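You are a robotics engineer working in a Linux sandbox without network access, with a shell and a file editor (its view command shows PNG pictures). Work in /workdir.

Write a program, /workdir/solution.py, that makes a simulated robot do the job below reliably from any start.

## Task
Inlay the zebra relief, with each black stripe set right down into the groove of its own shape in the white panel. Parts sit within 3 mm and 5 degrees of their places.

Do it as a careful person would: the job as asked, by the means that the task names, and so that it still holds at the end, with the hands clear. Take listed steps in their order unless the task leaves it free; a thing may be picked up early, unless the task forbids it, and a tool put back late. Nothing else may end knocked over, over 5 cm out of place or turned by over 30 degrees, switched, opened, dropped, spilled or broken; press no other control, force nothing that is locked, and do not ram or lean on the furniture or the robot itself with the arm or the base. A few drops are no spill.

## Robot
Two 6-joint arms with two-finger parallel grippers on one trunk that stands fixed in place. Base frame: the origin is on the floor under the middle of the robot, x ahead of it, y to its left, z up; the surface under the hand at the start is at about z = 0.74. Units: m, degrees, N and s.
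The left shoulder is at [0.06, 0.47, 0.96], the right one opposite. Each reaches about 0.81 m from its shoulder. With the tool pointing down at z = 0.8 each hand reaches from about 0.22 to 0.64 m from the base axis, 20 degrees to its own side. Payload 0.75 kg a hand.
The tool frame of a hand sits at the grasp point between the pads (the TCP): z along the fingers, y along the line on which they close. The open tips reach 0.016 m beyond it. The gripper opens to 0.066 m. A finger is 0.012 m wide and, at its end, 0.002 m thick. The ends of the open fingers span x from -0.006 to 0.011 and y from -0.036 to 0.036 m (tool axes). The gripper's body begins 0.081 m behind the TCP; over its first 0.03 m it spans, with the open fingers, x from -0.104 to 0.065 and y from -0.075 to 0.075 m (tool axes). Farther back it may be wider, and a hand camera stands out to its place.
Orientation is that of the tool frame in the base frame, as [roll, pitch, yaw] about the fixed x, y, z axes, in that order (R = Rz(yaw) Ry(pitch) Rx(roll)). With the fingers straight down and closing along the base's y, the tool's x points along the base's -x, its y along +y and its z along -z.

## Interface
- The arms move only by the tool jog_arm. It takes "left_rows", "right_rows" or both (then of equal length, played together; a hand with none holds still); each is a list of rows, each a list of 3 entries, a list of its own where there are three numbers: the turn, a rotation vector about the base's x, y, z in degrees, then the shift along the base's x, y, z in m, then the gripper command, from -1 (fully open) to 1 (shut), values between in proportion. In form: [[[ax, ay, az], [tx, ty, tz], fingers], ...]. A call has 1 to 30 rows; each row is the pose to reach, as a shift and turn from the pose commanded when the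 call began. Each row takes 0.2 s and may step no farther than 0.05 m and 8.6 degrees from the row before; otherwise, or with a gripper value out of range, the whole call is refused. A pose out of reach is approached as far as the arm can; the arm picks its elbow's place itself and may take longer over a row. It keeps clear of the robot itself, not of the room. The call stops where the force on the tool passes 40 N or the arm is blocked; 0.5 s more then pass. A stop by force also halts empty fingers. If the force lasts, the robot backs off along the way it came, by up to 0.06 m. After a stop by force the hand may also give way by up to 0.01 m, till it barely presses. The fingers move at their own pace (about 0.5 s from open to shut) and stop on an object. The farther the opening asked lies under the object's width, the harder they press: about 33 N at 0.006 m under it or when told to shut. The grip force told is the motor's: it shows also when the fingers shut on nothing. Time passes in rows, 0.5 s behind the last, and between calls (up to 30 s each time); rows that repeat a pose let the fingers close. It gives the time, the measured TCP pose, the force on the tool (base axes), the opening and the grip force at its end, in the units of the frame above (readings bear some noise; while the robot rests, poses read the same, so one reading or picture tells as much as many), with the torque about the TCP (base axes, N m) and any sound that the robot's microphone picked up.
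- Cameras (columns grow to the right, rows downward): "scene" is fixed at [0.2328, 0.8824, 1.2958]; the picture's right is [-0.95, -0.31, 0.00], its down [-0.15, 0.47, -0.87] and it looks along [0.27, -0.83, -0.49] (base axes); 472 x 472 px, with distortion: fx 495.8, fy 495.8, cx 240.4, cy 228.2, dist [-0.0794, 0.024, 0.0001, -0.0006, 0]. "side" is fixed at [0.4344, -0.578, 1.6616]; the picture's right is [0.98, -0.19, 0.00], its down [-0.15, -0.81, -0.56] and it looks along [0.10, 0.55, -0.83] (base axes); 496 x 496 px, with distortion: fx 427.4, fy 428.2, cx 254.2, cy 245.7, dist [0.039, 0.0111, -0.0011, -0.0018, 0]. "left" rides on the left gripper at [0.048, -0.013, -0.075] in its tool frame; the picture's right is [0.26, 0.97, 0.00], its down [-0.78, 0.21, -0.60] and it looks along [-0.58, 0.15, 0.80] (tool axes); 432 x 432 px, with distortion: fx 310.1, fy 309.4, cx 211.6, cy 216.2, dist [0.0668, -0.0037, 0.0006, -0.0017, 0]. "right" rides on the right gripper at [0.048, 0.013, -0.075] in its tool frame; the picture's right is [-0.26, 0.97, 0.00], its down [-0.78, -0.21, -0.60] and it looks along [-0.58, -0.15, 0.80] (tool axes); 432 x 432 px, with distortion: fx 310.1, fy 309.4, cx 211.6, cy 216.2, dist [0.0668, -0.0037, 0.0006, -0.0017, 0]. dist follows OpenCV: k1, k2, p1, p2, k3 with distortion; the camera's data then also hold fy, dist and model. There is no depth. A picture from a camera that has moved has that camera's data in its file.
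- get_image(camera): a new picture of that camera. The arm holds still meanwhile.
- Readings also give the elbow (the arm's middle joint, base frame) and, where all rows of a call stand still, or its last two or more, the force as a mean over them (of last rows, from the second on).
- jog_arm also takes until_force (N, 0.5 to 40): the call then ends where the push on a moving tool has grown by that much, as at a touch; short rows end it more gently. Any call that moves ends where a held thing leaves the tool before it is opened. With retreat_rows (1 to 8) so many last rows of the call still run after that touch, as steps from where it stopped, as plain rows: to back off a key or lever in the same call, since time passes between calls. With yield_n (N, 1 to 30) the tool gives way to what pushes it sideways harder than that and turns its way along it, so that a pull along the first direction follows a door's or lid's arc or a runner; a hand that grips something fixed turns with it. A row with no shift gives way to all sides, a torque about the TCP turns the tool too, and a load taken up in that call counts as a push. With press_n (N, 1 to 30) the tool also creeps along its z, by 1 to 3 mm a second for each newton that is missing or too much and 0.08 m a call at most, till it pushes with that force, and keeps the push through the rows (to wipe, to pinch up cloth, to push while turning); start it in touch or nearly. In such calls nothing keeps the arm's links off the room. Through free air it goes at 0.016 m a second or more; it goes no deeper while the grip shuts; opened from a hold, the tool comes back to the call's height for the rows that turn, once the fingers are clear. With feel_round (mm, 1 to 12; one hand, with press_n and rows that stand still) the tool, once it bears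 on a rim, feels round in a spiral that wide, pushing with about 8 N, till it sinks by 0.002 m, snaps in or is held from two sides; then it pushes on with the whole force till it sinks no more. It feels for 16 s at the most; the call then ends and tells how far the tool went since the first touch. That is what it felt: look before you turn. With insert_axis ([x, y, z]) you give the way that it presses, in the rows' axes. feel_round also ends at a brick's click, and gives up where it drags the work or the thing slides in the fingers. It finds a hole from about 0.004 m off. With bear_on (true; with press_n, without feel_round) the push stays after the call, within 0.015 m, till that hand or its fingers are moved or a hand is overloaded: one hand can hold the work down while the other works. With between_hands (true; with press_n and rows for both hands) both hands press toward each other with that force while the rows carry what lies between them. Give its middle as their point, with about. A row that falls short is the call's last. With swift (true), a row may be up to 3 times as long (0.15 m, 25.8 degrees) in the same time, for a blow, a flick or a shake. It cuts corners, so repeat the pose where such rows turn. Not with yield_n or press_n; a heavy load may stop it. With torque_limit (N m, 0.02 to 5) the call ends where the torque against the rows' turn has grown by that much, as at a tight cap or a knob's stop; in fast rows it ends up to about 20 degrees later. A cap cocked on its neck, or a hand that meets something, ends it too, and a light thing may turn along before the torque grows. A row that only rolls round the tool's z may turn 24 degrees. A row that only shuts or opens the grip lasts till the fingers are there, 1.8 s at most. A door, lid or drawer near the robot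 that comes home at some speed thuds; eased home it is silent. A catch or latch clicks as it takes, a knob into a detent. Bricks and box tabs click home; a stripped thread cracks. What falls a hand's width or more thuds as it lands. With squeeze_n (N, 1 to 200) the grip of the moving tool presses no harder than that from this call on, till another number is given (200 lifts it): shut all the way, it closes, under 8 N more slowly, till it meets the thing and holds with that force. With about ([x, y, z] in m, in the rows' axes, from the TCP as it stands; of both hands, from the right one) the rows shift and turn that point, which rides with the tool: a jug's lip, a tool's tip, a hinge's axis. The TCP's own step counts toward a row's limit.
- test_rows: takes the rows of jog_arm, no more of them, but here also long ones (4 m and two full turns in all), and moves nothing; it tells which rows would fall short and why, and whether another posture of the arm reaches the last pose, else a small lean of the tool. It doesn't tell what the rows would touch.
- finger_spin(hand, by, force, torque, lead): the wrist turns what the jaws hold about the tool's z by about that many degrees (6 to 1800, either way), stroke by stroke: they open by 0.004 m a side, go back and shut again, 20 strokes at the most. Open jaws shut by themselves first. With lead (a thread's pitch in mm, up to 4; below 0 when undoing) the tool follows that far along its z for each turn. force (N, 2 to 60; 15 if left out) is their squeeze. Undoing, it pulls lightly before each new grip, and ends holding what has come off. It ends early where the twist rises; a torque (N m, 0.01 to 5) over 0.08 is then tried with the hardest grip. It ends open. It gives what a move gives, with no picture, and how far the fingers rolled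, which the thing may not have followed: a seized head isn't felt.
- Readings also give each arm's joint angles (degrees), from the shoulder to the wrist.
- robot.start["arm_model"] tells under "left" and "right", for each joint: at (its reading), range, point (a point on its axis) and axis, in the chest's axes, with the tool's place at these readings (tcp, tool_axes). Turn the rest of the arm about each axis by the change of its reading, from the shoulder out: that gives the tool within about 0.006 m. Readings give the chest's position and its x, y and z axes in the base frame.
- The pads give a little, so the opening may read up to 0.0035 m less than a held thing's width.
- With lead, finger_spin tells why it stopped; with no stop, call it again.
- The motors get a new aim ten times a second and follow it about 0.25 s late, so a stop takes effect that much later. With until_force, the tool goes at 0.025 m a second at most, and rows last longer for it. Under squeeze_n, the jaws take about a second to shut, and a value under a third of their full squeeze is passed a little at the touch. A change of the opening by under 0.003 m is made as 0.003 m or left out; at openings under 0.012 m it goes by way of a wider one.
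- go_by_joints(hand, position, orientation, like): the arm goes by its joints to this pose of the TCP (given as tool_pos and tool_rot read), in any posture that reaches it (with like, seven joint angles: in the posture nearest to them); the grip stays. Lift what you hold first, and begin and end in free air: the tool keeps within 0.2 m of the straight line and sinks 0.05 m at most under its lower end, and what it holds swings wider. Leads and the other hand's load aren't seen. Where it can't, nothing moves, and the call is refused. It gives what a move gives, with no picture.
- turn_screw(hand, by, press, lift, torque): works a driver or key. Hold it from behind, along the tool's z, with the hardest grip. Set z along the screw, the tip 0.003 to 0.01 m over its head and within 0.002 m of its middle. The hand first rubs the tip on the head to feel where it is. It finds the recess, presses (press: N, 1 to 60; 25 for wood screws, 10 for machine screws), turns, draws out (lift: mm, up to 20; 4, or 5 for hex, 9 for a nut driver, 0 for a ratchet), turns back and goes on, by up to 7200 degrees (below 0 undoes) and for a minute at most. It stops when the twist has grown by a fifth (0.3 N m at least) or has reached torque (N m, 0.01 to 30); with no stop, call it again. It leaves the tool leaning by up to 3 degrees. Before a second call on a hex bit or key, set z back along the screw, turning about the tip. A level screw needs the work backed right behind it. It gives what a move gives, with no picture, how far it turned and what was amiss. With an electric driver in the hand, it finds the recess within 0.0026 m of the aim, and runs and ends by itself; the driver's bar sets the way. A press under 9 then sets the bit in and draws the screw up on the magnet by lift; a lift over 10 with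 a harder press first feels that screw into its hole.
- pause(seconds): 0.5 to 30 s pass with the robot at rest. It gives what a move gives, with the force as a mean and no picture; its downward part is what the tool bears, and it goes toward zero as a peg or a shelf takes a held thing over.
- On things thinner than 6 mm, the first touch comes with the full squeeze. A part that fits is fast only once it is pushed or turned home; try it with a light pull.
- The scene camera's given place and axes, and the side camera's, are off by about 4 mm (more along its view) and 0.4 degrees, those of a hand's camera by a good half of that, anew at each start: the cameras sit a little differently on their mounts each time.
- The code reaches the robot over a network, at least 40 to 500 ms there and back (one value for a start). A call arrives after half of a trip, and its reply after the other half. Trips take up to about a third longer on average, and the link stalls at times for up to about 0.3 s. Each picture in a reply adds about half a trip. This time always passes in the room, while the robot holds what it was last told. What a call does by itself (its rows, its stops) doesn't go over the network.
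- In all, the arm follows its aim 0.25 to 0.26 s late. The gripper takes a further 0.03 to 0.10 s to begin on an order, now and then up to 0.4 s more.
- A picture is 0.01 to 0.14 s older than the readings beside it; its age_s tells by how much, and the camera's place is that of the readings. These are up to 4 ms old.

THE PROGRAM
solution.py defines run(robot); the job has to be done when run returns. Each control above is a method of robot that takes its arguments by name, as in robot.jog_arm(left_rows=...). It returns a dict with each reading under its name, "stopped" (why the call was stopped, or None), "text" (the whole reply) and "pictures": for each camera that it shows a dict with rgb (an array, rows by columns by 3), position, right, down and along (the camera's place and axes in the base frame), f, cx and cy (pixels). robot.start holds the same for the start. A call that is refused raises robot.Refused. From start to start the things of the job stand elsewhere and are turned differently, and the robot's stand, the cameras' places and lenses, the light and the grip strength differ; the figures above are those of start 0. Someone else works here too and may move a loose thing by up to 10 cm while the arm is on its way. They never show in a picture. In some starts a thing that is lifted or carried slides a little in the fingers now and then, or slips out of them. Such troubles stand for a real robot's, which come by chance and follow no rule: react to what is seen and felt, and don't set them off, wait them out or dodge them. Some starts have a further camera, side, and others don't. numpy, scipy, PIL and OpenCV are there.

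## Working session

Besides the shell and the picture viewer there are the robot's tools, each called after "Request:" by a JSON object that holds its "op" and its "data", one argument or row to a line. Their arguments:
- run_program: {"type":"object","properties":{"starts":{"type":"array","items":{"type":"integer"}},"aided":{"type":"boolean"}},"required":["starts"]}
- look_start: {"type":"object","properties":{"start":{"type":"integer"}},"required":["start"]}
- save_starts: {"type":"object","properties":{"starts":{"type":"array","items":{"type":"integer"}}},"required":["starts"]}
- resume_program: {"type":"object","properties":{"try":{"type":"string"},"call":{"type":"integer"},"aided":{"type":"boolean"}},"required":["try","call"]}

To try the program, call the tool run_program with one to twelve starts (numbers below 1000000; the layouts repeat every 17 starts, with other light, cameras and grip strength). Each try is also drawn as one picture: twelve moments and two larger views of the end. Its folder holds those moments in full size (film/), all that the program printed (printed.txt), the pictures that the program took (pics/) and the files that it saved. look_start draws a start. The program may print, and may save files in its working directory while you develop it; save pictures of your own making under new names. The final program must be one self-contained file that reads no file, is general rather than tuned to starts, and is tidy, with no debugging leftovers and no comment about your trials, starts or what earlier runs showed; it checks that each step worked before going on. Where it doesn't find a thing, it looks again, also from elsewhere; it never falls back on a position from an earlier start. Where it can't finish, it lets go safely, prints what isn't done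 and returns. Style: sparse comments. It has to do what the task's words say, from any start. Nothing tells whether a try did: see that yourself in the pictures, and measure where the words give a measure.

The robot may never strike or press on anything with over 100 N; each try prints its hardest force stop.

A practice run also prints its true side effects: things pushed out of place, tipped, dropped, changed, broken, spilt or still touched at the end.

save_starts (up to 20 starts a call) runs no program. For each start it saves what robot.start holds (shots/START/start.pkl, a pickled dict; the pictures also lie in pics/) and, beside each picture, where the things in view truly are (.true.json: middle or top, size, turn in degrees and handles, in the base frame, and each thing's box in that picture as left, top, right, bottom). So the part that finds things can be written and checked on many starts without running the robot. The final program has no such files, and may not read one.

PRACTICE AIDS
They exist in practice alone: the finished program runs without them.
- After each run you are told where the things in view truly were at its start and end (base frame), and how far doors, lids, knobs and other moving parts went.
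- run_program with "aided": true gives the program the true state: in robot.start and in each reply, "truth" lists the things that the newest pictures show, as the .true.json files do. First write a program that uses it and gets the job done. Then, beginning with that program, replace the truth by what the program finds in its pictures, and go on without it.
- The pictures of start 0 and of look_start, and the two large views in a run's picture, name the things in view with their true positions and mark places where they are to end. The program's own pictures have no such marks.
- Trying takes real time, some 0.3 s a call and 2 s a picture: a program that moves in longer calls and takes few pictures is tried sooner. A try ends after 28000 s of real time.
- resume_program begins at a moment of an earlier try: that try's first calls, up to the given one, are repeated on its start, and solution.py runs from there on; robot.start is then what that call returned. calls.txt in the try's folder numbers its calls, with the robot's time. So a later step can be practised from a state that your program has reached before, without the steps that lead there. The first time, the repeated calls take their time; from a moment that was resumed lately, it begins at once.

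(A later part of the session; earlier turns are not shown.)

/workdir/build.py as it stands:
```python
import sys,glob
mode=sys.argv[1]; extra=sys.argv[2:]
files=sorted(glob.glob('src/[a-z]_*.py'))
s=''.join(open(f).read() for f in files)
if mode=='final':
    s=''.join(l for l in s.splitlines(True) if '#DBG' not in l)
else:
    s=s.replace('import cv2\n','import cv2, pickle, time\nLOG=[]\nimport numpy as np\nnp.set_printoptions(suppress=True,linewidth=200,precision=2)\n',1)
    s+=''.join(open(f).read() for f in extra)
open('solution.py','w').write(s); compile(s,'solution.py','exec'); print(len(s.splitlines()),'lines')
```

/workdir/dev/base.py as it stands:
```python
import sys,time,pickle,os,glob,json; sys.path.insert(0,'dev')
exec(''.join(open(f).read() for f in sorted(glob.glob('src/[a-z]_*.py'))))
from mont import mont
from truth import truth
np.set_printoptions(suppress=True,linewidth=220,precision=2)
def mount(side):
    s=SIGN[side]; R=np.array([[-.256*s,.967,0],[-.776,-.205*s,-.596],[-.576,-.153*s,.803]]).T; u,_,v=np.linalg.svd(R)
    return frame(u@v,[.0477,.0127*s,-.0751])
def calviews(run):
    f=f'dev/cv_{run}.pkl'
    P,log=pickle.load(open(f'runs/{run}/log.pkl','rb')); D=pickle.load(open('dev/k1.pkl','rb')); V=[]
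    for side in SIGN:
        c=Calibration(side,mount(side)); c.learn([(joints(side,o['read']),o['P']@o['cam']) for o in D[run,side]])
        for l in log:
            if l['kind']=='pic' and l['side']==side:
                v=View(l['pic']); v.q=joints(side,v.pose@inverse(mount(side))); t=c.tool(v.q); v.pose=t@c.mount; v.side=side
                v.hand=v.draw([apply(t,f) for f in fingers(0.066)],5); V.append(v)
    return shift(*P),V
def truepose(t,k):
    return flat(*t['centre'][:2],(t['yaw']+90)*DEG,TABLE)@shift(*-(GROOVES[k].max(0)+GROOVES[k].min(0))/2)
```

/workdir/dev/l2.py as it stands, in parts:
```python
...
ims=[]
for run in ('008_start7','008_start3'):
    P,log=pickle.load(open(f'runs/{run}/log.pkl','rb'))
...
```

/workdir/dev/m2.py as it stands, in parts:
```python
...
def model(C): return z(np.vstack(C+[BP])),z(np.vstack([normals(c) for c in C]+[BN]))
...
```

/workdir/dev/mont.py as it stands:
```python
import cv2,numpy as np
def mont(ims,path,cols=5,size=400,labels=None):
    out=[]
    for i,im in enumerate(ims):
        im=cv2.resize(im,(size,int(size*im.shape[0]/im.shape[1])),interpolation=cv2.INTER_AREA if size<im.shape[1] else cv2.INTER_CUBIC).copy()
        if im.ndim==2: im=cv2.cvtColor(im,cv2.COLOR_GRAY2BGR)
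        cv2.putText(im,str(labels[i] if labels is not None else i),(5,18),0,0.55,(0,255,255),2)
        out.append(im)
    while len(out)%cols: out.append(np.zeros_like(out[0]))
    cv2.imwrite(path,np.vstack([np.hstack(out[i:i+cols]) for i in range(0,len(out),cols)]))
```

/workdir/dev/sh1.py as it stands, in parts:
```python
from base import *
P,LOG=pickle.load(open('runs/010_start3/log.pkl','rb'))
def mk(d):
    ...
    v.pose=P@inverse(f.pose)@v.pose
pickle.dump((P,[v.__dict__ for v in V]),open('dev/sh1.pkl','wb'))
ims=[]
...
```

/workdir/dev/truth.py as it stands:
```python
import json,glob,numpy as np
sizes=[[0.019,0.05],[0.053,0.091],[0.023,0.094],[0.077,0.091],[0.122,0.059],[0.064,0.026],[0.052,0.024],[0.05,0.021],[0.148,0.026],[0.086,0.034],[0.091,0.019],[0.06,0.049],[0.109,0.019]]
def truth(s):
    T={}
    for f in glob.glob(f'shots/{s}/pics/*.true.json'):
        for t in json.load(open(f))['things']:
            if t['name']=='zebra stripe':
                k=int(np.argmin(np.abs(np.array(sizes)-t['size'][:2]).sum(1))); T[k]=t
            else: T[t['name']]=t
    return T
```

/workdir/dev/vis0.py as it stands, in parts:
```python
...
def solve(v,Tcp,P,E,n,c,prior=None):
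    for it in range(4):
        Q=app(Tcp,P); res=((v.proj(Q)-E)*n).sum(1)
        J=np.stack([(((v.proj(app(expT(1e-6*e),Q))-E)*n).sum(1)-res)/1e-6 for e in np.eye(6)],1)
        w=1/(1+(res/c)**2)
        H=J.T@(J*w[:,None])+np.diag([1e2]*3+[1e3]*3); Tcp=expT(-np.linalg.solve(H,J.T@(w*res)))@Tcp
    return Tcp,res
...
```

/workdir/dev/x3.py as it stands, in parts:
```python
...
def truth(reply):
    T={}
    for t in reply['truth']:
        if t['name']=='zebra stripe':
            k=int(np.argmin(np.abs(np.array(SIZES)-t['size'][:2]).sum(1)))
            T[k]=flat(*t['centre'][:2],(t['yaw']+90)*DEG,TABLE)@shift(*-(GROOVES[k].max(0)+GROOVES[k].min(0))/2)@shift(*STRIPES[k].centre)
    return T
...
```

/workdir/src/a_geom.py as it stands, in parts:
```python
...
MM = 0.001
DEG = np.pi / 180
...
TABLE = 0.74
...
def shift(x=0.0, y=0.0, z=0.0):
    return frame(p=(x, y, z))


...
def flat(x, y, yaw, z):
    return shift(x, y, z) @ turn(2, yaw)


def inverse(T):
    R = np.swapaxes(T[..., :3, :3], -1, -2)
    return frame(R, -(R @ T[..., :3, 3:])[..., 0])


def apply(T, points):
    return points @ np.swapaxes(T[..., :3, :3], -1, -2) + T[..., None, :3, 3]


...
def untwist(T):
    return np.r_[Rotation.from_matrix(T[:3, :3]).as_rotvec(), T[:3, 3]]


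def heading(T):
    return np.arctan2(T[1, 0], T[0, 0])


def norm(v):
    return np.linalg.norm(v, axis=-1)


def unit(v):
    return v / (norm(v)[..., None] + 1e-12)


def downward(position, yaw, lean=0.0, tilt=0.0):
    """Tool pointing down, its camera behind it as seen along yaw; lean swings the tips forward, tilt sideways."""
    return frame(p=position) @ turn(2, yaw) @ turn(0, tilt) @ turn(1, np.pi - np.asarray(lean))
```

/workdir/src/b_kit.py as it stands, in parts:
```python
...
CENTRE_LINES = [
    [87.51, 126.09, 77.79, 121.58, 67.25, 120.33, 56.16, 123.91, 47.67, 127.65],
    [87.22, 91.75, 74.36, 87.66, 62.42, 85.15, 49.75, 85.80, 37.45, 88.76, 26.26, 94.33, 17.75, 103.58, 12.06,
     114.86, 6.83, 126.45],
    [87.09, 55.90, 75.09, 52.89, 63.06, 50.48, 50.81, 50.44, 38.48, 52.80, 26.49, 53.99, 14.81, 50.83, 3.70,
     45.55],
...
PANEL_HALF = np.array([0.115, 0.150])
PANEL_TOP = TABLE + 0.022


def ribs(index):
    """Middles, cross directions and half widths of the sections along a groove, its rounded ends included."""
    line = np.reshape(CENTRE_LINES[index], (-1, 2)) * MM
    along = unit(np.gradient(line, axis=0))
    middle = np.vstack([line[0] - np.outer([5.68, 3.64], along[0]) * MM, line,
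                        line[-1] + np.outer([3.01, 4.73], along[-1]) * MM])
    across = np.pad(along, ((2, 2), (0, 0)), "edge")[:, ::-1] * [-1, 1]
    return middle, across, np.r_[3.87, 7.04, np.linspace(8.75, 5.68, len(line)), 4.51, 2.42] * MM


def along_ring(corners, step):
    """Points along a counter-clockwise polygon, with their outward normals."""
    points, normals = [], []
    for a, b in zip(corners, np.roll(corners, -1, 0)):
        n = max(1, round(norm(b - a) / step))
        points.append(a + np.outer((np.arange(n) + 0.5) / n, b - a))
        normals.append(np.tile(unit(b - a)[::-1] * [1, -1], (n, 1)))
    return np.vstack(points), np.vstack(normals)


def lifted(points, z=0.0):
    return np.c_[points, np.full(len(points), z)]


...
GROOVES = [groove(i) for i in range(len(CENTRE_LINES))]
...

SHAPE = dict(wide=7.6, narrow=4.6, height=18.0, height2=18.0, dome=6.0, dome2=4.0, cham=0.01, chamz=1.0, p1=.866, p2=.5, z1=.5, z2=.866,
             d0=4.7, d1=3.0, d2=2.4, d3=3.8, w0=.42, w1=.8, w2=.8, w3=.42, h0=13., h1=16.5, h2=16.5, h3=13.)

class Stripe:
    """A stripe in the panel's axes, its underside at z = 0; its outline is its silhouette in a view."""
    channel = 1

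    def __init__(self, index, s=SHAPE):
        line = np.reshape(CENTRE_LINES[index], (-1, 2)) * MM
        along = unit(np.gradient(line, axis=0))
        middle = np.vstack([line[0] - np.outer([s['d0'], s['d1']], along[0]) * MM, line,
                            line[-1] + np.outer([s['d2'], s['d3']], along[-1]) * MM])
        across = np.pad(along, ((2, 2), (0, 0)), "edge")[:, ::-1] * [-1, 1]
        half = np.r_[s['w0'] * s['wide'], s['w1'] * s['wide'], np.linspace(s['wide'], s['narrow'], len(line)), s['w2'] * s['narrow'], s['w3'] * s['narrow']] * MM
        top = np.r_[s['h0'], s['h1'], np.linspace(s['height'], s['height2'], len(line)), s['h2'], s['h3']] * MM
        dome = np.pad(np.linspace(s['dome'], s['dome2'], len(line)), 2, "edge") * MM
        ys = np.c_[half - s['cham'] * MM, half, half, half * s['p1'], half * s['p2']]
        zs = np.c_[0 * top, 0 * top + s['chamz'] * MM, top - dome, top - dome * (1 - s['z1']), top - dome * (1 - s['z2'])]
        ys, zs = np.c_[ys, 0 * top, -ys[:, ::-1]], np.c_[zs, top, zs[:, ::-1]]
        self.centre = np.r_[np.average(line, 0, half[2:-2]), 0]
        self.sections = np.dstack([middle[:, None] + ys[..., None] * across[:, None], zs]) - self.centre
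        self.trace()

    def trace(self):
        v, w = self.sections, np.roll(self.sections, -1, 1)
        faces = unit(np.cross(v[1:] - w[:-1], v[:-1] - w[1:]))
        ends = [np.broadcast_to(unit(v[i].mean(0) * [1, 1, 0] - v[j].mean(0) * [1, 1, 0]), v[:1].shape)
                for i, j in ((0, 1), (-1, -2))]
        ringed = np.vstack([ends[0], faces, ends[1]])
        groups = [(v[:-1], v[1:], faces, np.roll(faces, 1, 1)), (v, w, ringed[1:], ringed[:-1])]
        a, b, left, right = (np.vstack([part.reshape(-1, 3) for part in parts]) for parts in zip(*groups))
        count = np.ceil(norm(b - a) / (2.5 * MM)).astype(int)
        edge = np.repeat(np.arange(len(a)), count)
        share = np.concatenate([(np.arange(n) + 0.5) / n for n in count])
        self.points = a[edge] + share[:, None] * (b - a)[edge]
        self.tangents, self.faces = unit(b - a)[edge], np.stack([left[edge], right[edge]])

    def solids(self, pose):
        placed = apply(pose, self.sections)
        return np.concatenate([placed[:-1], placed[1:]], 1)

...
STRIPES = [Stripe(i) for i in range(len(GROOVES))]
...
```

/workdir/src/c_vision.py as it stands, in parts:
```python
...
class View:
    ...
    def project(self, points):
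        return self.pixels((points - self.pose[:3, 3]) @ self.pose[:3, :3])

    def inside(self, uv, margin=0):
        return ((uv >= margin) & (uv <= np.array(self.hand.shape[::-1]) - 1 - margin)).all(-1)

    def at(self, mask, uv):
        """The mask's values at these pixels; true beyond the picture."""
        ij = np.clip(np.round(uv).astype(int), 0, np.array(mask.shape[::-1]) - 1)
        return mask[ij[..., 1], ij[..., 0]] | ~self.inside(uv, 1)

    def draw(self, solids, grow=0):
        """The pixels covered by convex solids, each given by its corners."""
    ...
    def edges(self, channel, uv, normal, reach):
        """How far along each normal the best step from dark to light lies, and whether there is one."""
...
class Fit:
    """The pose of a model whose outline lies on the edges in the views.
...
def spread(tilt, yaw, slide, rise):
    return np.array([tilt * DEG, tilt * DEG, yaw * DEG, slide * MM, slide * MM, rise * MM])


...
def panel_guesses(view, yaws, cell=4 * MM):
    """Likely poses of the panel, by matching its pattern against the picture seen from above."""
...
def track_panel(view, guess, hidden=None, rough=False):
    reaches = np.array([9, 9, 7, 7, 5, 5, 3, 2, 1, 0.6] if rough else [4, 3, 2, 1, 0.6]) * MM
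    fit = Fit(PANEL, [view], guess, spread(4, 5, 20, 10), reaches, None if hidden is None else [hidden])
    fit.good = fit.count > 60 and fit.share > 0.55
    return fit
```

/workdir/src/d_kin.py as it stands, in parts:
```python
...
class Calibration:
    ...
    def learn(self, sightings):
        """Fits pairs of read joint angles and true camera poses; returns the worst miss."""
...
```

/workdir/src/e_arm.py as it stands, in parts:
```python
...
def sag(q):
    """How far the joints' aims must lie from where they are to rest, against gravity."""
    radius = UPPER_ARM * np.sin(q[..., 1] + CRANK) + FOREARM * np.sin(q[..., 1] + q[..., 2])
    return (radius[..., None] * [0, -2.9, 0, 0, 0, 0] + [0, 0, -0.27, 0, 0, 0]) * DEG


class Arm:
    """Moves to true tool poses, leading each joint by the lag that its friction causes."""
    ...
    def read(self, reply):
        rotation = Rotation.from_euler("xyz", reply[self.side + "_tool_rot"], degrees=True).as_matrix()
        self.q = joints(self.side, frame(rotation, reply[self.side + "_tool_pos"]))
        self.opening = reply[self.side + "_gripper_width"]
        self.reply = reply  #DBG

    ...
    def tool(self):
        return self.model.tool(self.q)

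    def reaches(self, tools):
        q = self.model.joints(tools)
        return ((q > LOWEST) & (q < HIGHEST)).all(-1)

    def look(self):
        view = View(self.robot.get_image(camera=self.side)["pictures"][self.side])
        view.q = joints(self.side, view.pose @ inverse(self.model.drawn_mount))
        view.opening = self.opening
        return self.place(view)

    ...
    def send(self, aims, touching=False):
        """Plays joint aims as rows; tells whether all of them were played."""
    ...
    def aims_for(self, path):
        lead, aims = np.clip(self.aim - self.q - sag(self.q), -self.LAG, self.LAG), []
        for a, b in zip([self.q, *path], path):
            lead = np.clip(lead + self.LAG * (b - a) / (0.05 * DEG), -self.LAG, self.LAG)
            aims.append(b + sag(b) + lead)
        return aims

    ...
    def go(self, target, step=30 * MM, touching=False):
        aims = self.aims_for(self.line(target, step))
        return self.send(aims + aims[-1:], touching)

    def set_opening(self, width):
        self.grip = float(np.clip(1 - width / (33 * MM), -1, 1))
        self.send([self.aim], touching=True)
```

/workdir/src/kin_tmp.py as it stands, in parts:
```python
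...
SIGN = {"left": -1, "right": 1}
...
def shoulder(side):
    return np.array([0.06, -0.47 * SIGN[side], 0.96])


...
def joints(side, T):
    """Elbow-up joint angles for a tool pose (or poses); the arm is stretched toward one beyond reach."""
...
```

View /workdir/view/t.png

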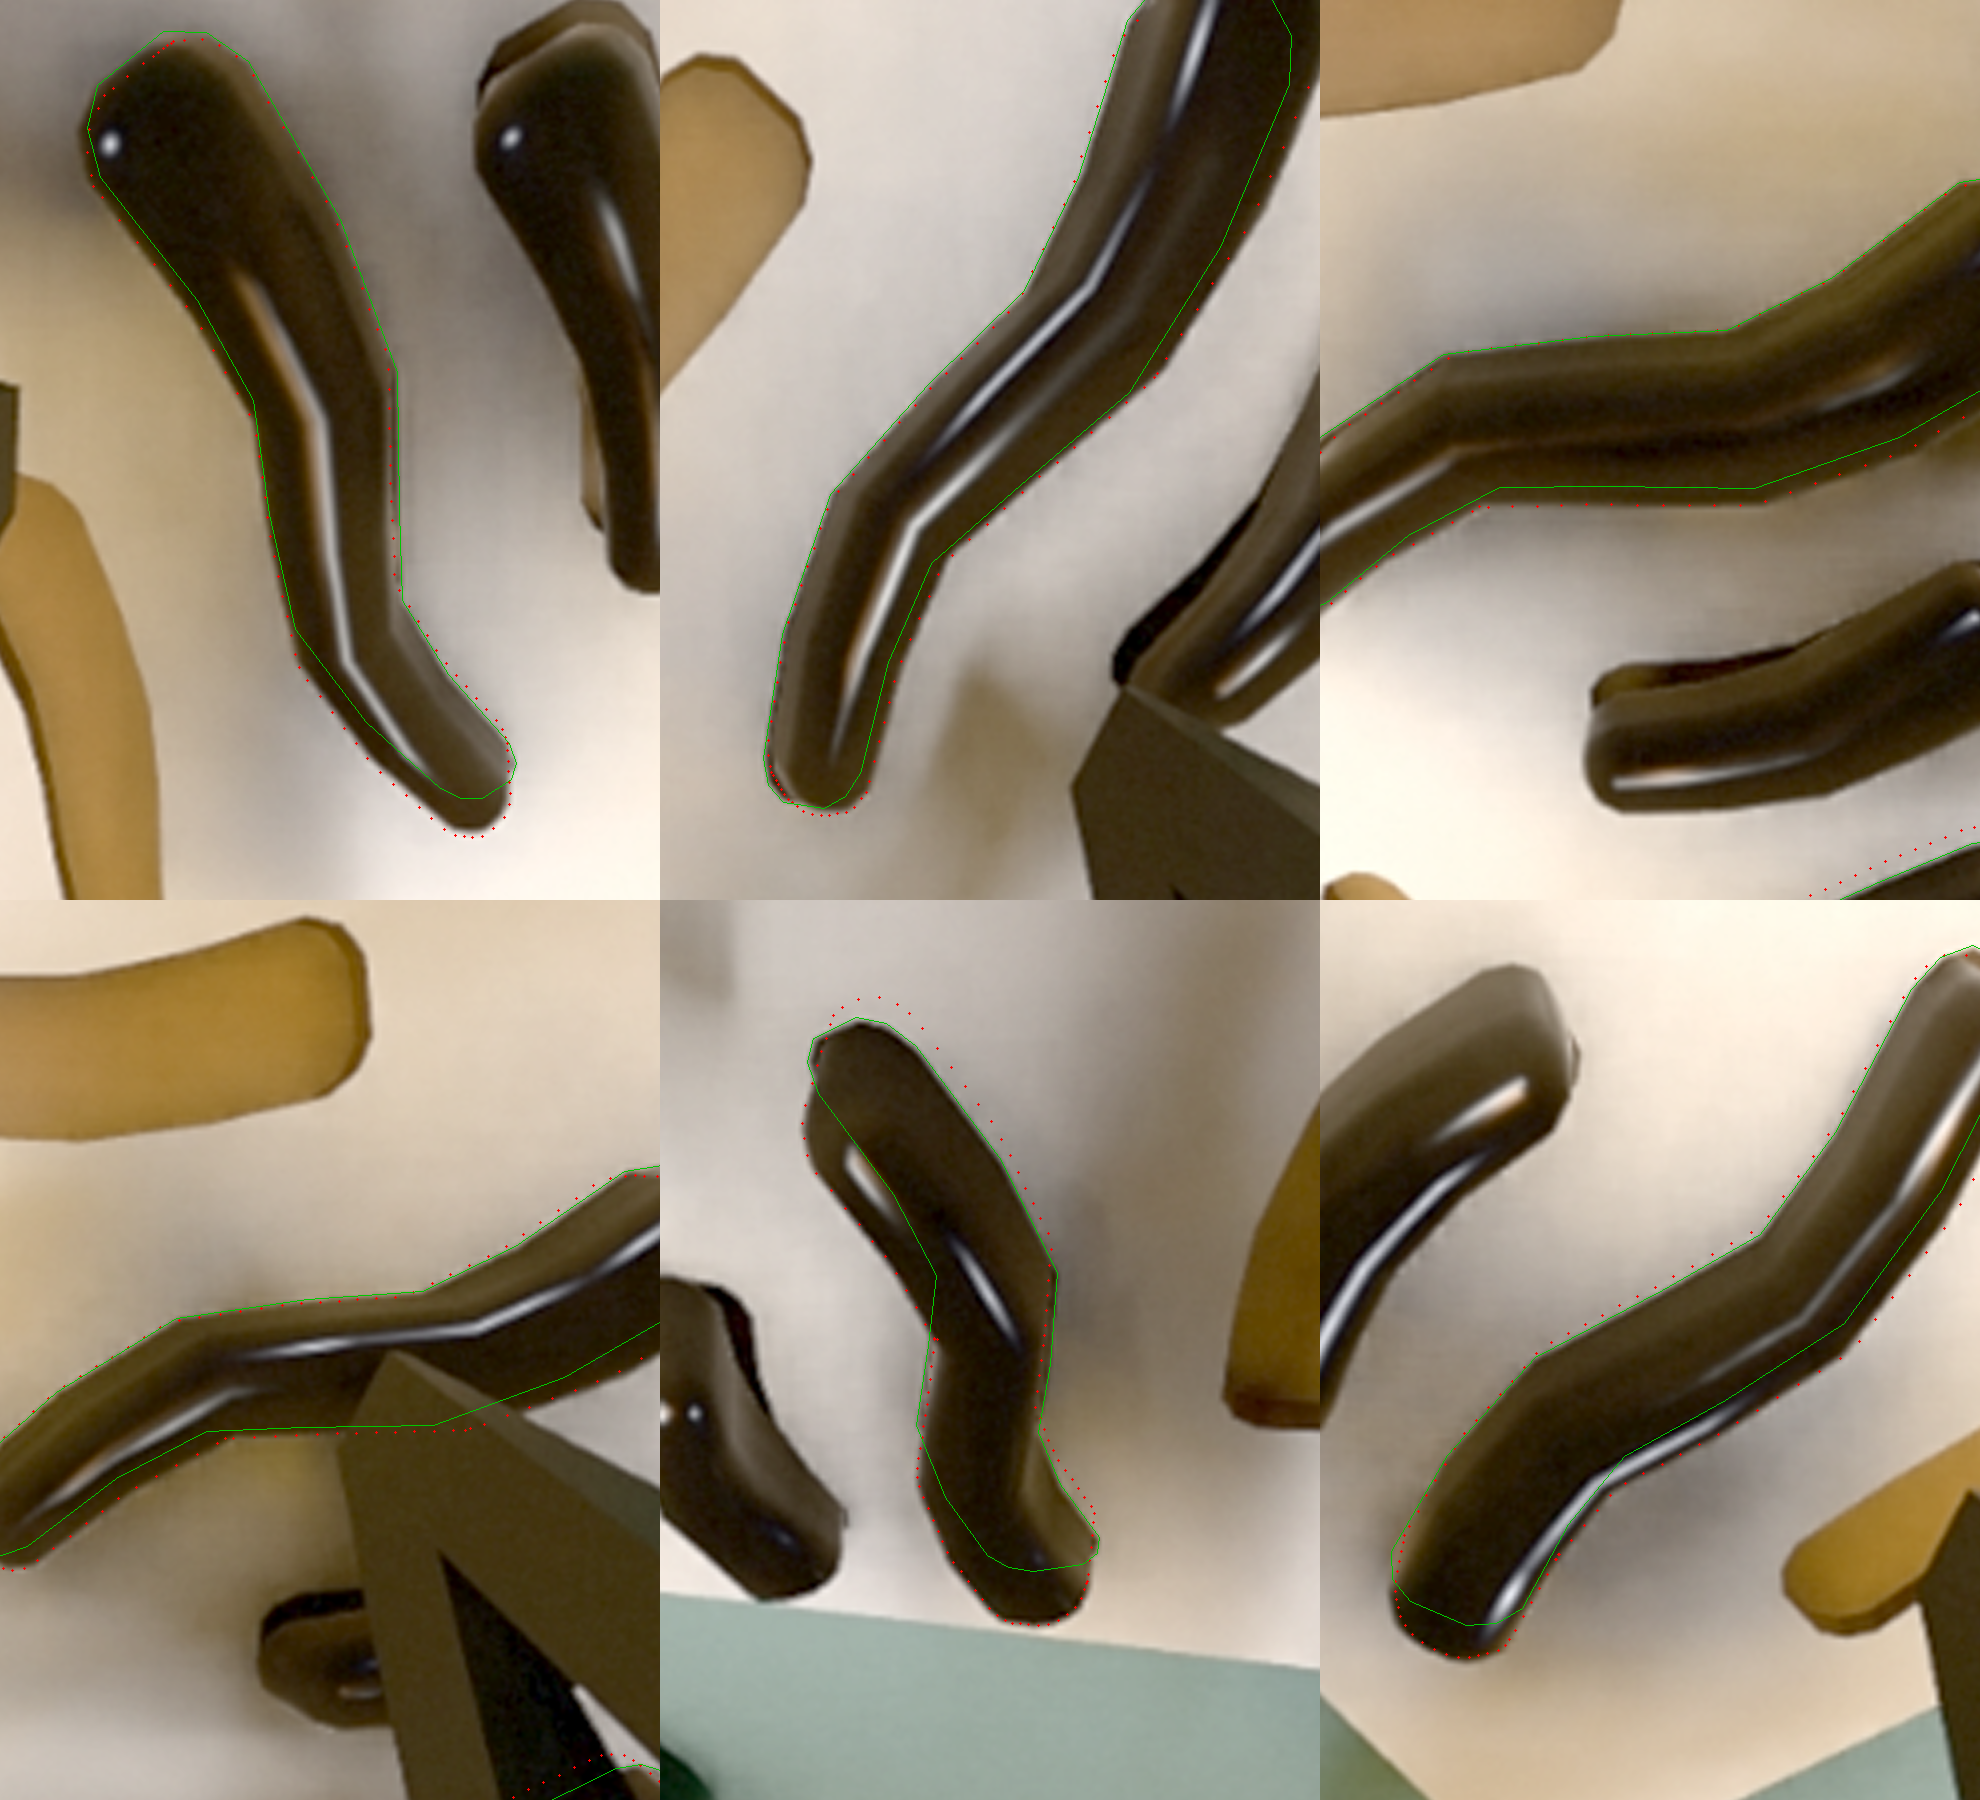

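```bash
cd /workdir && cat > dev/sh2.py <<'EOF'
from base import *
U=np.r_[[DEG]*3,[MM]*3]
def mk(d):
    v=View.__new__(View); v.__dict__.update(d); return v
P,VD=pickle.load(open('dev/sh1.pkl','rb')); V=[mk(d) for d in VD]
_,LOG=pickle.load(open('runs/010_start3/log.pkl','rb'))
T=truth(3)
items=[]  # (k, views, pose, spread, zmin)
for k in (9,1,0): items.append([k,V,P@shift(*STRIPES[k].centre)@shift(z=-.005),spread(.01,1,1,.01),.007])
items.append([7,V,P@shift(*STRIPES[7].centre)@shift(z=-.002),spread(8,5,3,3),.007])
for k in (7,9,1,0):
    vs=[mk(d) for tag,j,d in LOG if j==k and tag in('hover','low','at')]
    items.append([k,vs,truepose(T[k],k)@shift(*STRIPES[k].centre),spread(.01,2,2,.3),-1])
Pc,CV=calviews('008_start7'); T7=truth(7)
for k in range(13):
    x=truepose(T7[k],k)@shift(*STRIPES[k].centre)
    vs=[v for v in CV if v.inside(v.project(x[:3,3]),40) and not v.at(v.hand,v.project(x[:3,3]))]
    vs=sorted(vs,key=lambda v:norm(v.pose[:3,3]-x[:3,3]))[:4]
    if vs and norm(vs[0].pose[:3,3]-x[:3,3])<.25: items.append([k,vs,x,spread(.01,2,2,.3),-1]); print(k,[round(norm(v.pose[:3,3]-x[:3,3]),2) for v in vs])
class Cut:
    channel=1
    def __init__(s,m,z): s.m,s.z=m,z
    def outline(s,v,p):
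        a,b,c=s.m.outline(v,p); ok=a[:,2]>s.z; return a[ok],b[ok],c[ok]
def proj(m,v,x):
    p,t,o=m.outline(v,x); uv=v.project(apply(x,p)); n=unit(v.project(apply(x,p+1e-4*t))-uv)[:,::-1]*[1,-1]
    n*=np.sign(((v.project(apply(x,p+1e-4*o))-uv)*n).sum(1))[:,None]; return p,uv,n
S=dict(SHAPE); keys=[k for k in S if k not in('cham','chamz','z1','z2')]
if len(sys.argv)>1: keys=[k for k in keys if k not in sys.argv[1].split(',')]
stepof=lambda k:.02 if k[0] in 'pwz' and k!='wide' else .15
for it in range(4):
    M=[Stripe(i,S) for i in range(13)]; E=[]
    for I in items:
        k,vs,x,sp,zmin=I[:5]; f=Fit(Cut(M[k],zmin),vs,x,sp,np.array([2.5,1.5,1,.7])*MM); 
        if it==3: print(k,f.count,round(f.share,2),untwist(inverse(x)@f.pose)/U)
        for v in vs:
            p,uv,n=proj(Cut(M[k],zmin),v,f.pose)
            ok=v.inside(uv,4)&~v.at(v.hand,uv)
            if ok.sum()<3: continue
            o,fd=v.edges(1,uv[ok],n[ok],2.5); e=(uv[ok]+o[:,None]*n[ok])[fd&(abs(o)<3)]
            if len(e): E.append((k,v,f.pose,e,zmin))
    def res(S):
        M={k:Stripe(k,S) for k in range(13)}; r=[]
        for k,v,x,e,zmin in E:
            p,uv,n=proj(M[k],v,x); d,i=cKDTree(uv).query(e); r.append(((e-uv[i])*n[i]).sum(1))
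        return np.concatenate(r)
    r0=res(S); J=np.stack([(res({**S,k:S[k]+stepof(k)})-res({**S,k:S[k]-stepof(k)}))/2 for k in keys],1); J=np.clip(J,-1,1)
    w=1/(1+(r0/.7)**2)
    H=J.T@(J*w[:,None])+np.eye(len(keys))*.03
    d=-np.linalg.solve(H,J.T@(w*r0))
    for k,x in zip(keys,d): S[k]+=x*stepof(k)
    print(it,len(r0),np.median(abs(r0)),{k:round(float(S[k]),2) for k in keys})
print({k:round(float(s*stepof(k)*.5),2) for k,s in zip(keys,np.sqrt(np.diag(np.linalg.inv(H))))})
pickle.dump(S,open('dev/sh2.pkl','wb'))
EOF
time python dev/sh2.py
```

```text
0 [np.float64(0.21), np.float64(0.24), np.float64(0.27), np.float64(0.27)]
1 [np.float64(0.22), np.float64(0.24), np.float64(0.26), np.float64(0.27)]
4 [np.float64(0.2), np.float64(0.23), np.float64(0.24), np.float64(0.25)]
7 [np.float64(0.19), np.float64(0.24), np.float64(0.28), np.float64(0.29)]
8 [np.float64(0.19), np.float64(0.22), np.float64(0.23), np.float64(0.29)]
10 [np.float64(0.16), np.float64(0.18), np.float64(0.24), np.float64(0.24)]
11 [np.float64(0.22), np.float64(0.27), np.float64(0.31), np.float64(0.32)]
12 [np.float64(0.15), np.float64(0.21), np.float64(0.25), np.float64(0.26)]
0 5632 0.3192210987179372 {'wide': 7.61, 'narrow': 4.62, 'height': 17.99, 'height2': 17.73, 'dome': 5.55, 'dome2': 3.82, 'p1': 0.88, 'p2': 0.52, 'd0': 4.75, 'd1': 3.02, 'd2': 2.52, 'd3': 3.86, 'w0': 0.4, 'w1': 0.81, 'w2': 0.79, 'w3': 0.43, 'h0': 12.89, 'h1': 16.23, 'h2': 16.22, 'h3': 13.01}
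1 5641 0.2903048217264734 {'wide': 7.63, 'narrow': 4.64, 'height': 17.99, 'height2': 17.57, 'dome': 5.3, 'dome2': 3.76, 'p1': 0.89, 'p2': 0.54, 'd0': 4.75, 'd1': 3.06, 'd2': 2.63, 'd3': 3.89, 'w0': 0.38, 'w1': 0.81, 'w2': 0.78, 'w3': 0.44, 'h0': 12.92, 'h1': 16.06, 'h2': 16.06, 'h3': 12.99}
2 5632 0.26876236032361955 {'wide': 7.63, 'narrow': 4.64, 'height': 18.0, 'height2': 17.53, 'dome': 5.04, 'dome2': 3.76, 'p1': 0.89, 'p2': 0.55, 'd0': 4.76, 'd1': 3.11, 'd2': 2.69, 'd3': 3.91, 'w0': 0.37, 'w1': 0.8, 'w2': 0.77, 'w3': 0.45, 'h0': 12.94, 'h1': 15.98, 'h2': 15.99, 'h3': 13.0}
9 716 0.96 [ 0.    0.    0.11 -0.05  0.76  0.  ]
1 302 0.96 [ 0.   -0.   -0.35 -0.25 -0.38  0.  ]
0 111 0.94 [ 0.   -0.   -0.12 -0.01 -0.08  0.  ]
7 388 0.92 [-4.23 -5.58  3.39  0.52 -1.67  0.39]
7 174 0.77 [ 0.    0.   -0.16  0.08 -0.06  0.14]
9 254 0.89 [-0.    0.   -0.5  -0.04  0.01 -0.16]
1 341 0.86 [-0.   -0.    0.25  0.92  0.42  0.28]
0 199 0.81 [-0.    0.    0.41  0.49  0.28 -0.22]
0 236 0.95 [ 0.    0.    0.52  0.01 -0.36  0.37]
1 348 0.94 [ 0.   -0.   -0.44  0.02  0.32  0.25]
4 462 0.94 [ 0.   -0.    0.09 -0.02 -0.09  0.3 ]
7 273 0.93 [ 0.    0.   -0.32 -0.38  0.23  0.36]
8 474 0.93 [ 0.   -0.    0.08 -0.51  0.09  0.21]
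10 331 0.86 [-0.   -0.    0.17 -0.26 -0.1   0.04]
11 327 0.92 [ 0.    0.   -0.2  -0.08  0.31  0.43]
12 315 0.85 [0.   0.   0.32 0.24 0.05 0.43]
3 5641 0.2647634863834443 {'wide': 7.62, 'narrow': 4.64, 'height': 18.04, 'height2': 17.51, 'dome': 4.95, 'dome2': 3.68, 'p1': 0.88, 'p2': 0.55, 'd0': 4.76, 'd1': 3.14, 'd2': 2.74, 'd3': 3.93, 'w0': 0.36, 'w1': 0.8, 'w2': 0.77, 'w3': 0.45, 'h0': 12.98, 'h1': 15.97, 'h2': 15.94, 'h3': 12.99}
{'wide': 0.01, 'narrow': 0.01, 'height': 0.05, 'height2': 0.06, 'dome': 0.07, 'dome2': 0.1, 'p1': 0.0, 'p2': 0.01, 'd0': 0.04, 'd1': 0.05, 'd2': 0.05, 'd3': 0.03, 'w0': 0.02, 'w1': 0.01, 'w2': 0.01, 'w3': 0.02, 'h0': 0.14, 'h1': 0.07, 'h2': 0.09, 'h3': 0.13}
real	0m18.575s
user	0m18.344s
sys	0m0.512s
```

```bash
cd /workdir && rm src/kin_tmp.py && python - <<'EOF'
s=open('src/b_kit.py').read()
a=s.index("SHAPE = dict("); b=s.index("    def trace(self):")
s=s[:a]+'''class Stripe:
    """A stripe in the panel's axes, its underside at z = 0; its outline is its silhouette in a view."""
    channel = 1

    def __init__(self, index):
        middle, across, half = ribs(index, PLAY)
        top = np.r_[13, 16, np.linspace(18, 17.5, len(half) - 4), 16, 13] * MM
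        dome = np.pad(np.linspace(4.9, 3.7, len(half) - 4), 2, "edge") * MM
        ys = np.outer(half, [1, 1, 0.88, 0.55, 0, -0.55, -0.88, -1, -1])
        zs = np.pad(top[:, None] - np.outer(dome, [1, 0.5, 0.13, 0, 0.13, 0.5, 1]), ((0, 0), (1, 1)))
        self.centre = np.r_[np.average(middle[2:-2], 0, half[2:-2]), 0]
        self.line, self.half = lifted(middle) - self.centre, half
        self.sections = np.dstack([middle[:, None] + ys[..., None] * across[:, None], zs]) - self.centre
        self.seat = shift(*self.centre[:2], -DEPTH)
        self.trace()

'''+s[b:]
s=s.replace('''PANEL_TOP = TABLE + 0.022
''','''PANEL_TOP = TABLE + 0.022
DEPTH, PLAY = 5 * MM, 1.08 * MM
''')
a=s.index("def ribs("); b=s.index("def along_ring")
s=s[:a]+'''def ribs(index, inset=0.0):
    """Middles, cross directions and half widths of the sections along a groove, its rounded ends included."""
    line = np.reshape(CENTRE_LINES[index], (-1, 2)) * MM
    along = unit(np.gradient(line, axis=0))
    head, tail = np.array([5.68, 3.64]) * MM, np.array([3.01, 4.73]) * MM
    middle = np.vstack([line[0] - np.outer(head - inset * np.array([0.85, 0.45]), along[0]), line,
                        line[-1] + np.outer(tail - inset * np.array([0.25, 0.75]), along[-1])])
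    across = np.pad(along, ((2, 2), (0, 0)), "edge")[:, ::-1] * [-1, 1]
    half = np.r_[3.87, 7.04, np.linspace(8.75, 5.68, len(line)), 4.51, 2.42] * MM
    return middle, across, half - inset * np.r_[1, 0.9, np.ones(len(line)), 0.85, 0.35]


'''+s[b:]
open('src/b_kit.py','w').write(s)
EOF
cat > dev/x4.py <<'EOF'
exec_=None
def calibrate(arm,P):
    s=SIGN[arm.side]; S=[]; V=[]
    for r,az,z,yaw,lean,tilt in [(.33,50,.95,0,-15,0),(.47,40,.86,-60,-20,10),(.52,60,.84,50,-10,-12),(.52,30,.86,-110,-5,0),(.6,45,.82,0,25,0),(.55,50,.84,120,-15,12)]:
        p=shoulder(arm.side)+r*np.array([np.cos(az*DEG),s*np.sin(az*DEG),0]); p[2]=z
        T=downward(p,s*(az-yaw)*DEG,lean*DEG,s*tilt*DEG)
        if not arm.reaches(T): print('skip',arm.model.joints(T)/DEG); continue
        arm.go(T); v=arm.look()
        f=track_panel(v,P,rough=True)
        if not f.good: f=max((track_panel(v,g,rough=True) for g in panel_guesses(v,np.arange(-9,10,3)*DEG)),key=lambda f:f.count)
        if f.good:
            S.append((v.q,P@inverse(f.pose)@v.pose)); w=arm.model.learn(S)/MM
    print(w,arm.model.values/np.r_[[DEG]*9,[MM]*3,[DEG]*3,[MM]*3])
U=np.array([DEG]*3+[MM]*3)
def err(arm,T): return np.r_[Rotation.from_matrix(arm.tool[:3,:3]@T[:3,:3].T).as_rotvec()/DEG,(arm.tool-T)[:3,3]/MM]
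SIZES=[[0.019,0.05],[0.053,0.091],[0.023,0.094],[0.077,0.091],[0.122,0.059],[0.064,0.026],[0.052,0.024],[0.05,0.021],[0.148,0.026],[0.086,0.034],[0.091,0.019],[0.06,0.049],[0.109,0.019]]
def truth(reply):
    T={}
    for t in reply['truth']:
        if t['name']=='zebra stripe':
            k=int(np.argmin(np.abs(np.array(SIZES)-t['size'][:2]).sum(1)))
            T[k]=flat(*t['centre'][:2],(t['yaw']+90)*DEG,TABLE)@shift(*-(GROOVES[k].max(0)+GROOVES[k].min(0))/2)@shift(*STRIPES[k].centre)
    return T
def grasps(k):
    line=STRIPES[k].line[2:-2]; mid=(line[1:]+line[:-1])/2; d=line[1:]-line[:-1]
    for m,e in zip(mid,d):
        for flip in (0,1):
            for lean in range(-30,41,5):
                yield norm(m)/.01+abs(lean)/5, downward(m+[0,0,.007+.005*abs(np.sin(lean*DEG))],np.arctan2(e[1],e[0])+flip*np.pi,lean*DEG)@shift(-.0023,0,-.016)
def snap(a,tag,k):
    v=a.look(); LOG.append((tag,k,v.__dict__)); return v
def dither_path(n=24):
    t=np.arange(1,n+1)/n; ph=t*2*np.pi*3; r=np.minimum(1+2.5*t,3*(1-t)/.15+0)*MM
    return np.c_[r*np.cos(ph),r*np.sin(ph),r/MM*.5*DEG*np.sin(ph*1.6)]
def run(robot):
    P=shift(*[t['centre'] for t in robot.start['truth'] if 'panel' in t['name']][0])@shift(z=.011); X=truth(robot.start)
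    A={k:Arm(robot,k) for k in SIGN}; park=lambda k:downward([.28,-.42*SIGN[k],1.0],0)
    A['right'].go(park('right')); a=A['left']; calibrate(a,P); done={}; rng=np.random.default_rng(1)
    for k in (7,1,8):
        seat=P@STRIPES[k].seat
        G=[(c+3*norm(((seat@g@shift(.04))-P)[:2,3]/PANEL_HALF),g) for c,g in grasps(k) if a.reaches(X[k]@g) and a.reaches(seat@g) and a.reaches(shift(z=.04)@seat@g)]
        if not G: print('no grasp',k); continue
        c,g=min(G,key=lambda g:g[0]); print('grasp',c,g[:3,3]/MM,np.arccos(-g[2,2])/DEG)
        a.go(shift(z=.02)@a.tool); a.grip=-1; a.go(shift(z=.04)@X[k]@g); v=snap(a,'hover',k)
        f=Fit(STRIPES[k],[v],X[k],spread(.3,3,3,.5),np.array([3,2,1.5,1,.7])*MM); print(k,'hover',f.count,f.share,untwist(inverse(X[k])@f.pose)/U); x=f.pose
        a.set_opening(.034); a.go(shift(z=.015)@x@g,15*MM); a.go(x@g,6*MM); print(' at',err(a,x@g))
        a.set_opening(0); print(' closed',err(a,x@g),a.opening,a.reply['left_gripper_force']); held=inverse(g)
        held=held@shift((inverse(a.tool@held)@x)[0,3]*0)
        h=inverse(a.tool)@x; h[1,3]=held[1,3]; held=h
        a.go(shift(z=.055)@a.tool,15*MM)
        for trial in range(18):
            mode=trial%3
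            if mode==0: an=rng.uniform(0,6.28); off=flat(.002*np.cos(an),.002*np.sin(an),rng.normal()*.7*DEG,0)
            a.go(shift(z=.025)@seat@inverse(held),20*MM); v=snap(a,'over',k)
            f=Fit(STRIPES[k],[v],v.tool@held,spread(1,2,1,.5),np.array([3,2,1.5,1,.7])*MM); h2=inverse(v.tool)@f.pose
            hid=v.hand|v.draw(np.vstack([STRIPES[j].solids(p) for j,p in {**done,k:f.pose}.items()]),2)
            fp=track_panel(v,P,hid); print('   hand',f.count,round(f.share,2),untwist(inverse(held)@h2)/U,'panel',fp.count,round(fp.share,2),untwist(inverse(seat)@fp.pose@STRIPES[k].seat)/U)
            if trial==0: held=h2
            if fp.good: P=flat(*fp.pose[:2,3],heading(fp.pose),PANEL_TOP); s2=fp.pose@STRIPES[k].seat; seat=flat(*s2[:2,3],heading(s2),PANEL_TOP-DEPTH); P=seat@inverse(STRIPES[k].seat)
            T=seat@off@inverse(held); E=lambda:untwist(inverse(seat)@a.tool@held)/U
            a.go(shift(z=.008)@T,5*MM); e0=E(); t0=a.reply['time_s']
            if mode==2:
                r=robot.jog_arm(left_rows=[[[0,0,0],[0,0,0],1.0]]*2,press_n=6,feel_round=4,insert_axis=[0,0,-1]); a.read(r); a.aim=a.q+sag(a.q); print('     ',r['stopped'],r['text'].split('\n')[0][:300]); e1=e0
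                if trial==2: print(r['text'])
            else:
                a.go(shift(z=-.002)@T,3*MM,True); e1=E()
                if mode==0:
                    path=a.model.joints(np.array([seat@off@flat(x,y,w,-.002)@inverse(held) for x,y,w in dither_path()])); q=a.q; a.q=path[-1]; a.aim0=a.aim
                    aims=a.aims_for(path); a.q=q; a.send(aims,True)
                else:
                    S=a.tool@held; use=[0,3,4,5]
                    J=np.array([untwist(inverse(S)@a.model.tool(a.q+1e-4*np.eye(6)[j])@held)/1e-4 for j in use]).T*np.array([.02,.02,.1,1,1,.3])[:,None]
                    dq=np.zeros((24,6)); dq[:,use]=np.linalg.lstsq(J,np.array([[0,0,w*.1,x,y,0] for x,y,w in dither_path()]).T,rcond=None)[0].T
                    lead=np.clip(np.diff(dq,axis=0,prepend=0*dq[:1])/(.05*DEG),-1,1)*a.LAG; base=a.aim.copy(); base[use]=(a.model.joints(T)+sag(a.q))[use]
                    a.send(list(base+dq+lead),True)
            print(k,mode,'pre',e0[2:],'touch',e1[2:],'end',E(),a.reply['left_wrist_force'],round(a.reply['time_s']-t0,1),'OK' if E()[5]<2 else 'FAIL')
            if trial<17: a.go(shift(z=.012)@a.tool,5*MM)
        snap(a,'down',k)
        a.set_opening(a.opening+.008); a.go(shift(z=.04)@a.tool,8*MM); a.set_opening(.066); snap(a,'after',k); done[k]=seat
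    pickle.dump((P,LOG),open('log.pkl','wb'))
EOF
python build.py dbg dev/x4.py
```

```text
608 lines
```

Request:
{"op": "run_program", "data": {
  "starts": [3],
  "aided": true
}}

```text
start 3: the program ran to its end; ended at 863 s after 357 calls; force stops 2, the hardest at 40 N; side effects: none; picture: runs/011_start3/film.png
truly, at the start (base frame, m): zebra stripe middle [0.533, 0.255, 0.749], turned -103.0 degrees; zebra stripe middle [0.436, 0.297, 0.749], turned 17.0 degrees; zebra stripe middle [0.523, -0.242, 0.749], turned -8.0 degrees; zebra stripe middle [0.536, 0.354, 0.749], turned -42.0 degrees; zebra stripe middle [0.313, -0.197, 0.749], turned 92.0 degrees; zebra stripe middle [0.426, -0.344, 0.749], turned 86.0 degrees; zebra stripe middle [0.595, -0.197, 0.749], turned -68.0 degrees; zebra stripe middle [0.379, 0.322, 0.749], turned 74.0 degrees; zebra stripe middle [0.29, 0.286, 0.749], turned 77.0 degrees; zebra stripe middle [0.394, 0.441, 0.749], turned 86.0 degrees; zebra stripe middle [0.436, -0.191, 0.749], turned -82.0 degrees; zebra stripe middle [0.685, -0.163, 0.749], turned 24.0 degrees; zebra stripe middle [0.377, -0.196, 0.749], turned 85.0 degrees; grooved panel middle [0.492, 0.055, 0.751], turned -90.0 degrees; zebra leaflet middle [0.727, 0.117, 0.873], turned -90.0 degrees
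truly, at the end (base frame, m): zebra stripe middle [0.533, 0.255, 0.749], turned -103.0 degrees; zebra stripe middle [0.532, 0.156, 0.771], turned -89.0 degrees; zebra stripe middle [0.523, -0.242, 0.749], turned -8.0 degrees; zebra stripe middle [0.536, 0.354, 0.749], turned -42.0 degrees; zebra stripe middle [0.313, -0.197, 0.749], turned 92.0 degrees; zebra stripe middle [0.426, -0.344, 0.749], turned 86.0 degrees; zebra stripe middle [0.595, -0.197, 0.749], turned -68.0 degrees; zebra stripe middle [0.459, 0.155, 0.771], turned -86.0 degrees; zebra stripe middle [0.478, -0.002, 0.771], turned -91.0 degrees; zebra stripe middle [0.394, 0.441, 0.749], turned 86.0 degrees; zebra stripe middle [0.436, -0.191, 0.749], turned -82.0 degrees; zebra stripe middle [0.685, -0.163, 0.749], turned 24.0 degrees; zebra stripe middle [0.377, -0.196, 0.749], turned 85.0 degrees; grooved panel middle [0.479, 0.058, 0.751], turned -85.0 degrees; flower heart middle [0.312, -0.505, 0.747], turned -90.0 degrees; zebra leaflet middle [0.727, 0.117, 0.873], turned -90.0 degrees
t_elbow: [0.2598, 0.2
   hand 14 0.45 [ 0.11 -0.04 -0.77 -0.11 -0.13  0.  ] panel 25 0.17 [ 0.75  1.74  2.29  3.94 -0.66 -5.06]
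8 1 pre [-0.64  4.24 -0.73 16.66] touch [-0.84  2.45  0.43  3.18] end [-0.47 -0.29 -0.58  1.71  0.1   3.07] [18.7, -20.6, 9.0] 7.6 FAIL
   hand 14 0.45 [ 0.09 -0.04 -0.64 -0.04 -0.12 -0.  ] panel 27 0.16 [ 1.3   2.48  1.4  -0.64  1.56  3.9 ]
      None time_s: 767.9
8 2 pre [-0.65  2.11 -1.02 15.26] touch [-0.65  2.11 -1.02 15.26] end [-2.38 -1.12 -1.65  9.04  0.32  2.97] [-7.7, 5.2, 9.1] 18.4 FAIL
   hand 15 0.47 [ 0.22 -0.05 -1.59 -0.29 -0.22 -0.  ] panel 11 0.09 [-0.44  0.41  1.55  1.65 -1.3  -1.69]
8 0 pre [ 1.7   0.33 -2.35 11.58] touch [ 1.66  2.44 -5.28  4.33] end [-0.29 -0.33  1.73  0.47 -3.95  2.71] [22.5, -25.7, -0.9] 7.2 FAIL
   hand 13 0.42 [ 0.06  0.01 -0.53  0.18 -0.07  0.01] panel 25 0.15 [-0.23  2.21 -0.06 -0.78  3.72  4.1 ]
8 1 pre [ 1.53  1.69 -3.14 13.9 ] touch [ 1.77  1.64 -3.69  2.61] end [-0.19 -0.04  1.67  0.04 -3.22  2.8 ] [3.4, -4.2, 6.4] 7.4 FAIL
STOP stopped in row 4 (left hand): the force on the tool passed its limit at 40 N (the readings are from after the stop); the commanded pose is now the measured one time_s: 792.5
left_tool_pos: [0.4632, -0.0087, 0.7942]
left_tool_rot: [178.1, 11.0, 89.4]
left_wrist_force: [1.1, -0.8, -0.1]
left_wrist_torque: [0.11, -0.01, -0.01]
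left_gripper_width: 0.012
left_gripper_force: 32.9
left_joint angles: [48.0, 64.6, 0.0, 34.0, 6.3, 72.1, -44.0]
left_elbow: [0.258, 0.
   hand 14 0.45 [ 0.1  -0.03 -0.72 -0.06 -0.11  0.  ] panel 17 0.12 [-0.9   1.95  0.97 -0.17  0.29  2.54]
      None time_s: 812.8
8 2 pre [ 1.57  0.48 -2.08 10.27] touch [ 1.57  0.48 -2.08 10.27] end [-1.7  -1.02  0.01  6.46 -1.57  2.47] [14.2, -18.7, 12.2] 18.0 FAIL
   hand 15 0.47 [ 0.19 -0.03 -1.4  -0.13 -0.18  0.  ] panel 17 0.13 [-1.62  1.32  2.69  2.55 -2.72 -0.59]
8 0 pre [ 0.74  4.01 -2.18 12.7 ] touch [ 0.48  3.6  -3.11  3.13] end [-0.64 -0.5   0.56  3.67 -4.28  3.25] [20.2, -22.7, -3.7] 7.2 FAIL
   hand 15 0.47 [ 0.16  0.13 -0.78  0.21 -0.09  0.03] panel 27 0.15 [ 0.64  2.22  0.74 -0.79  2.28  4.19]
8 1 pre [ 0.2  -1.78  1.76  9.68] touch [ 0.52  4.77 -2.93  2.46] end [-0.65 -0.69  0.5   4.63 -2.89  2.25] [15.8, -16.8, 7.0] 7.2 FAIL
   hand 15 0.47 [ 0.06  0.06 -0.49  0.3  -0.04  0.02] panel 25 0.14 [ 0.37  2.39  0.54 -0.63  2.71  3.96]
      None time_s: 857.9
8 2 pre [ 0.29  1.63 -1.75 12.82] touch [ 0.29  1.63 -1.75 12.82] end [-2.13 -0.87 -0.91  7.65 -0.53  2.04] [0.4, -2.9, 10.3] 18.3 FAIL
```

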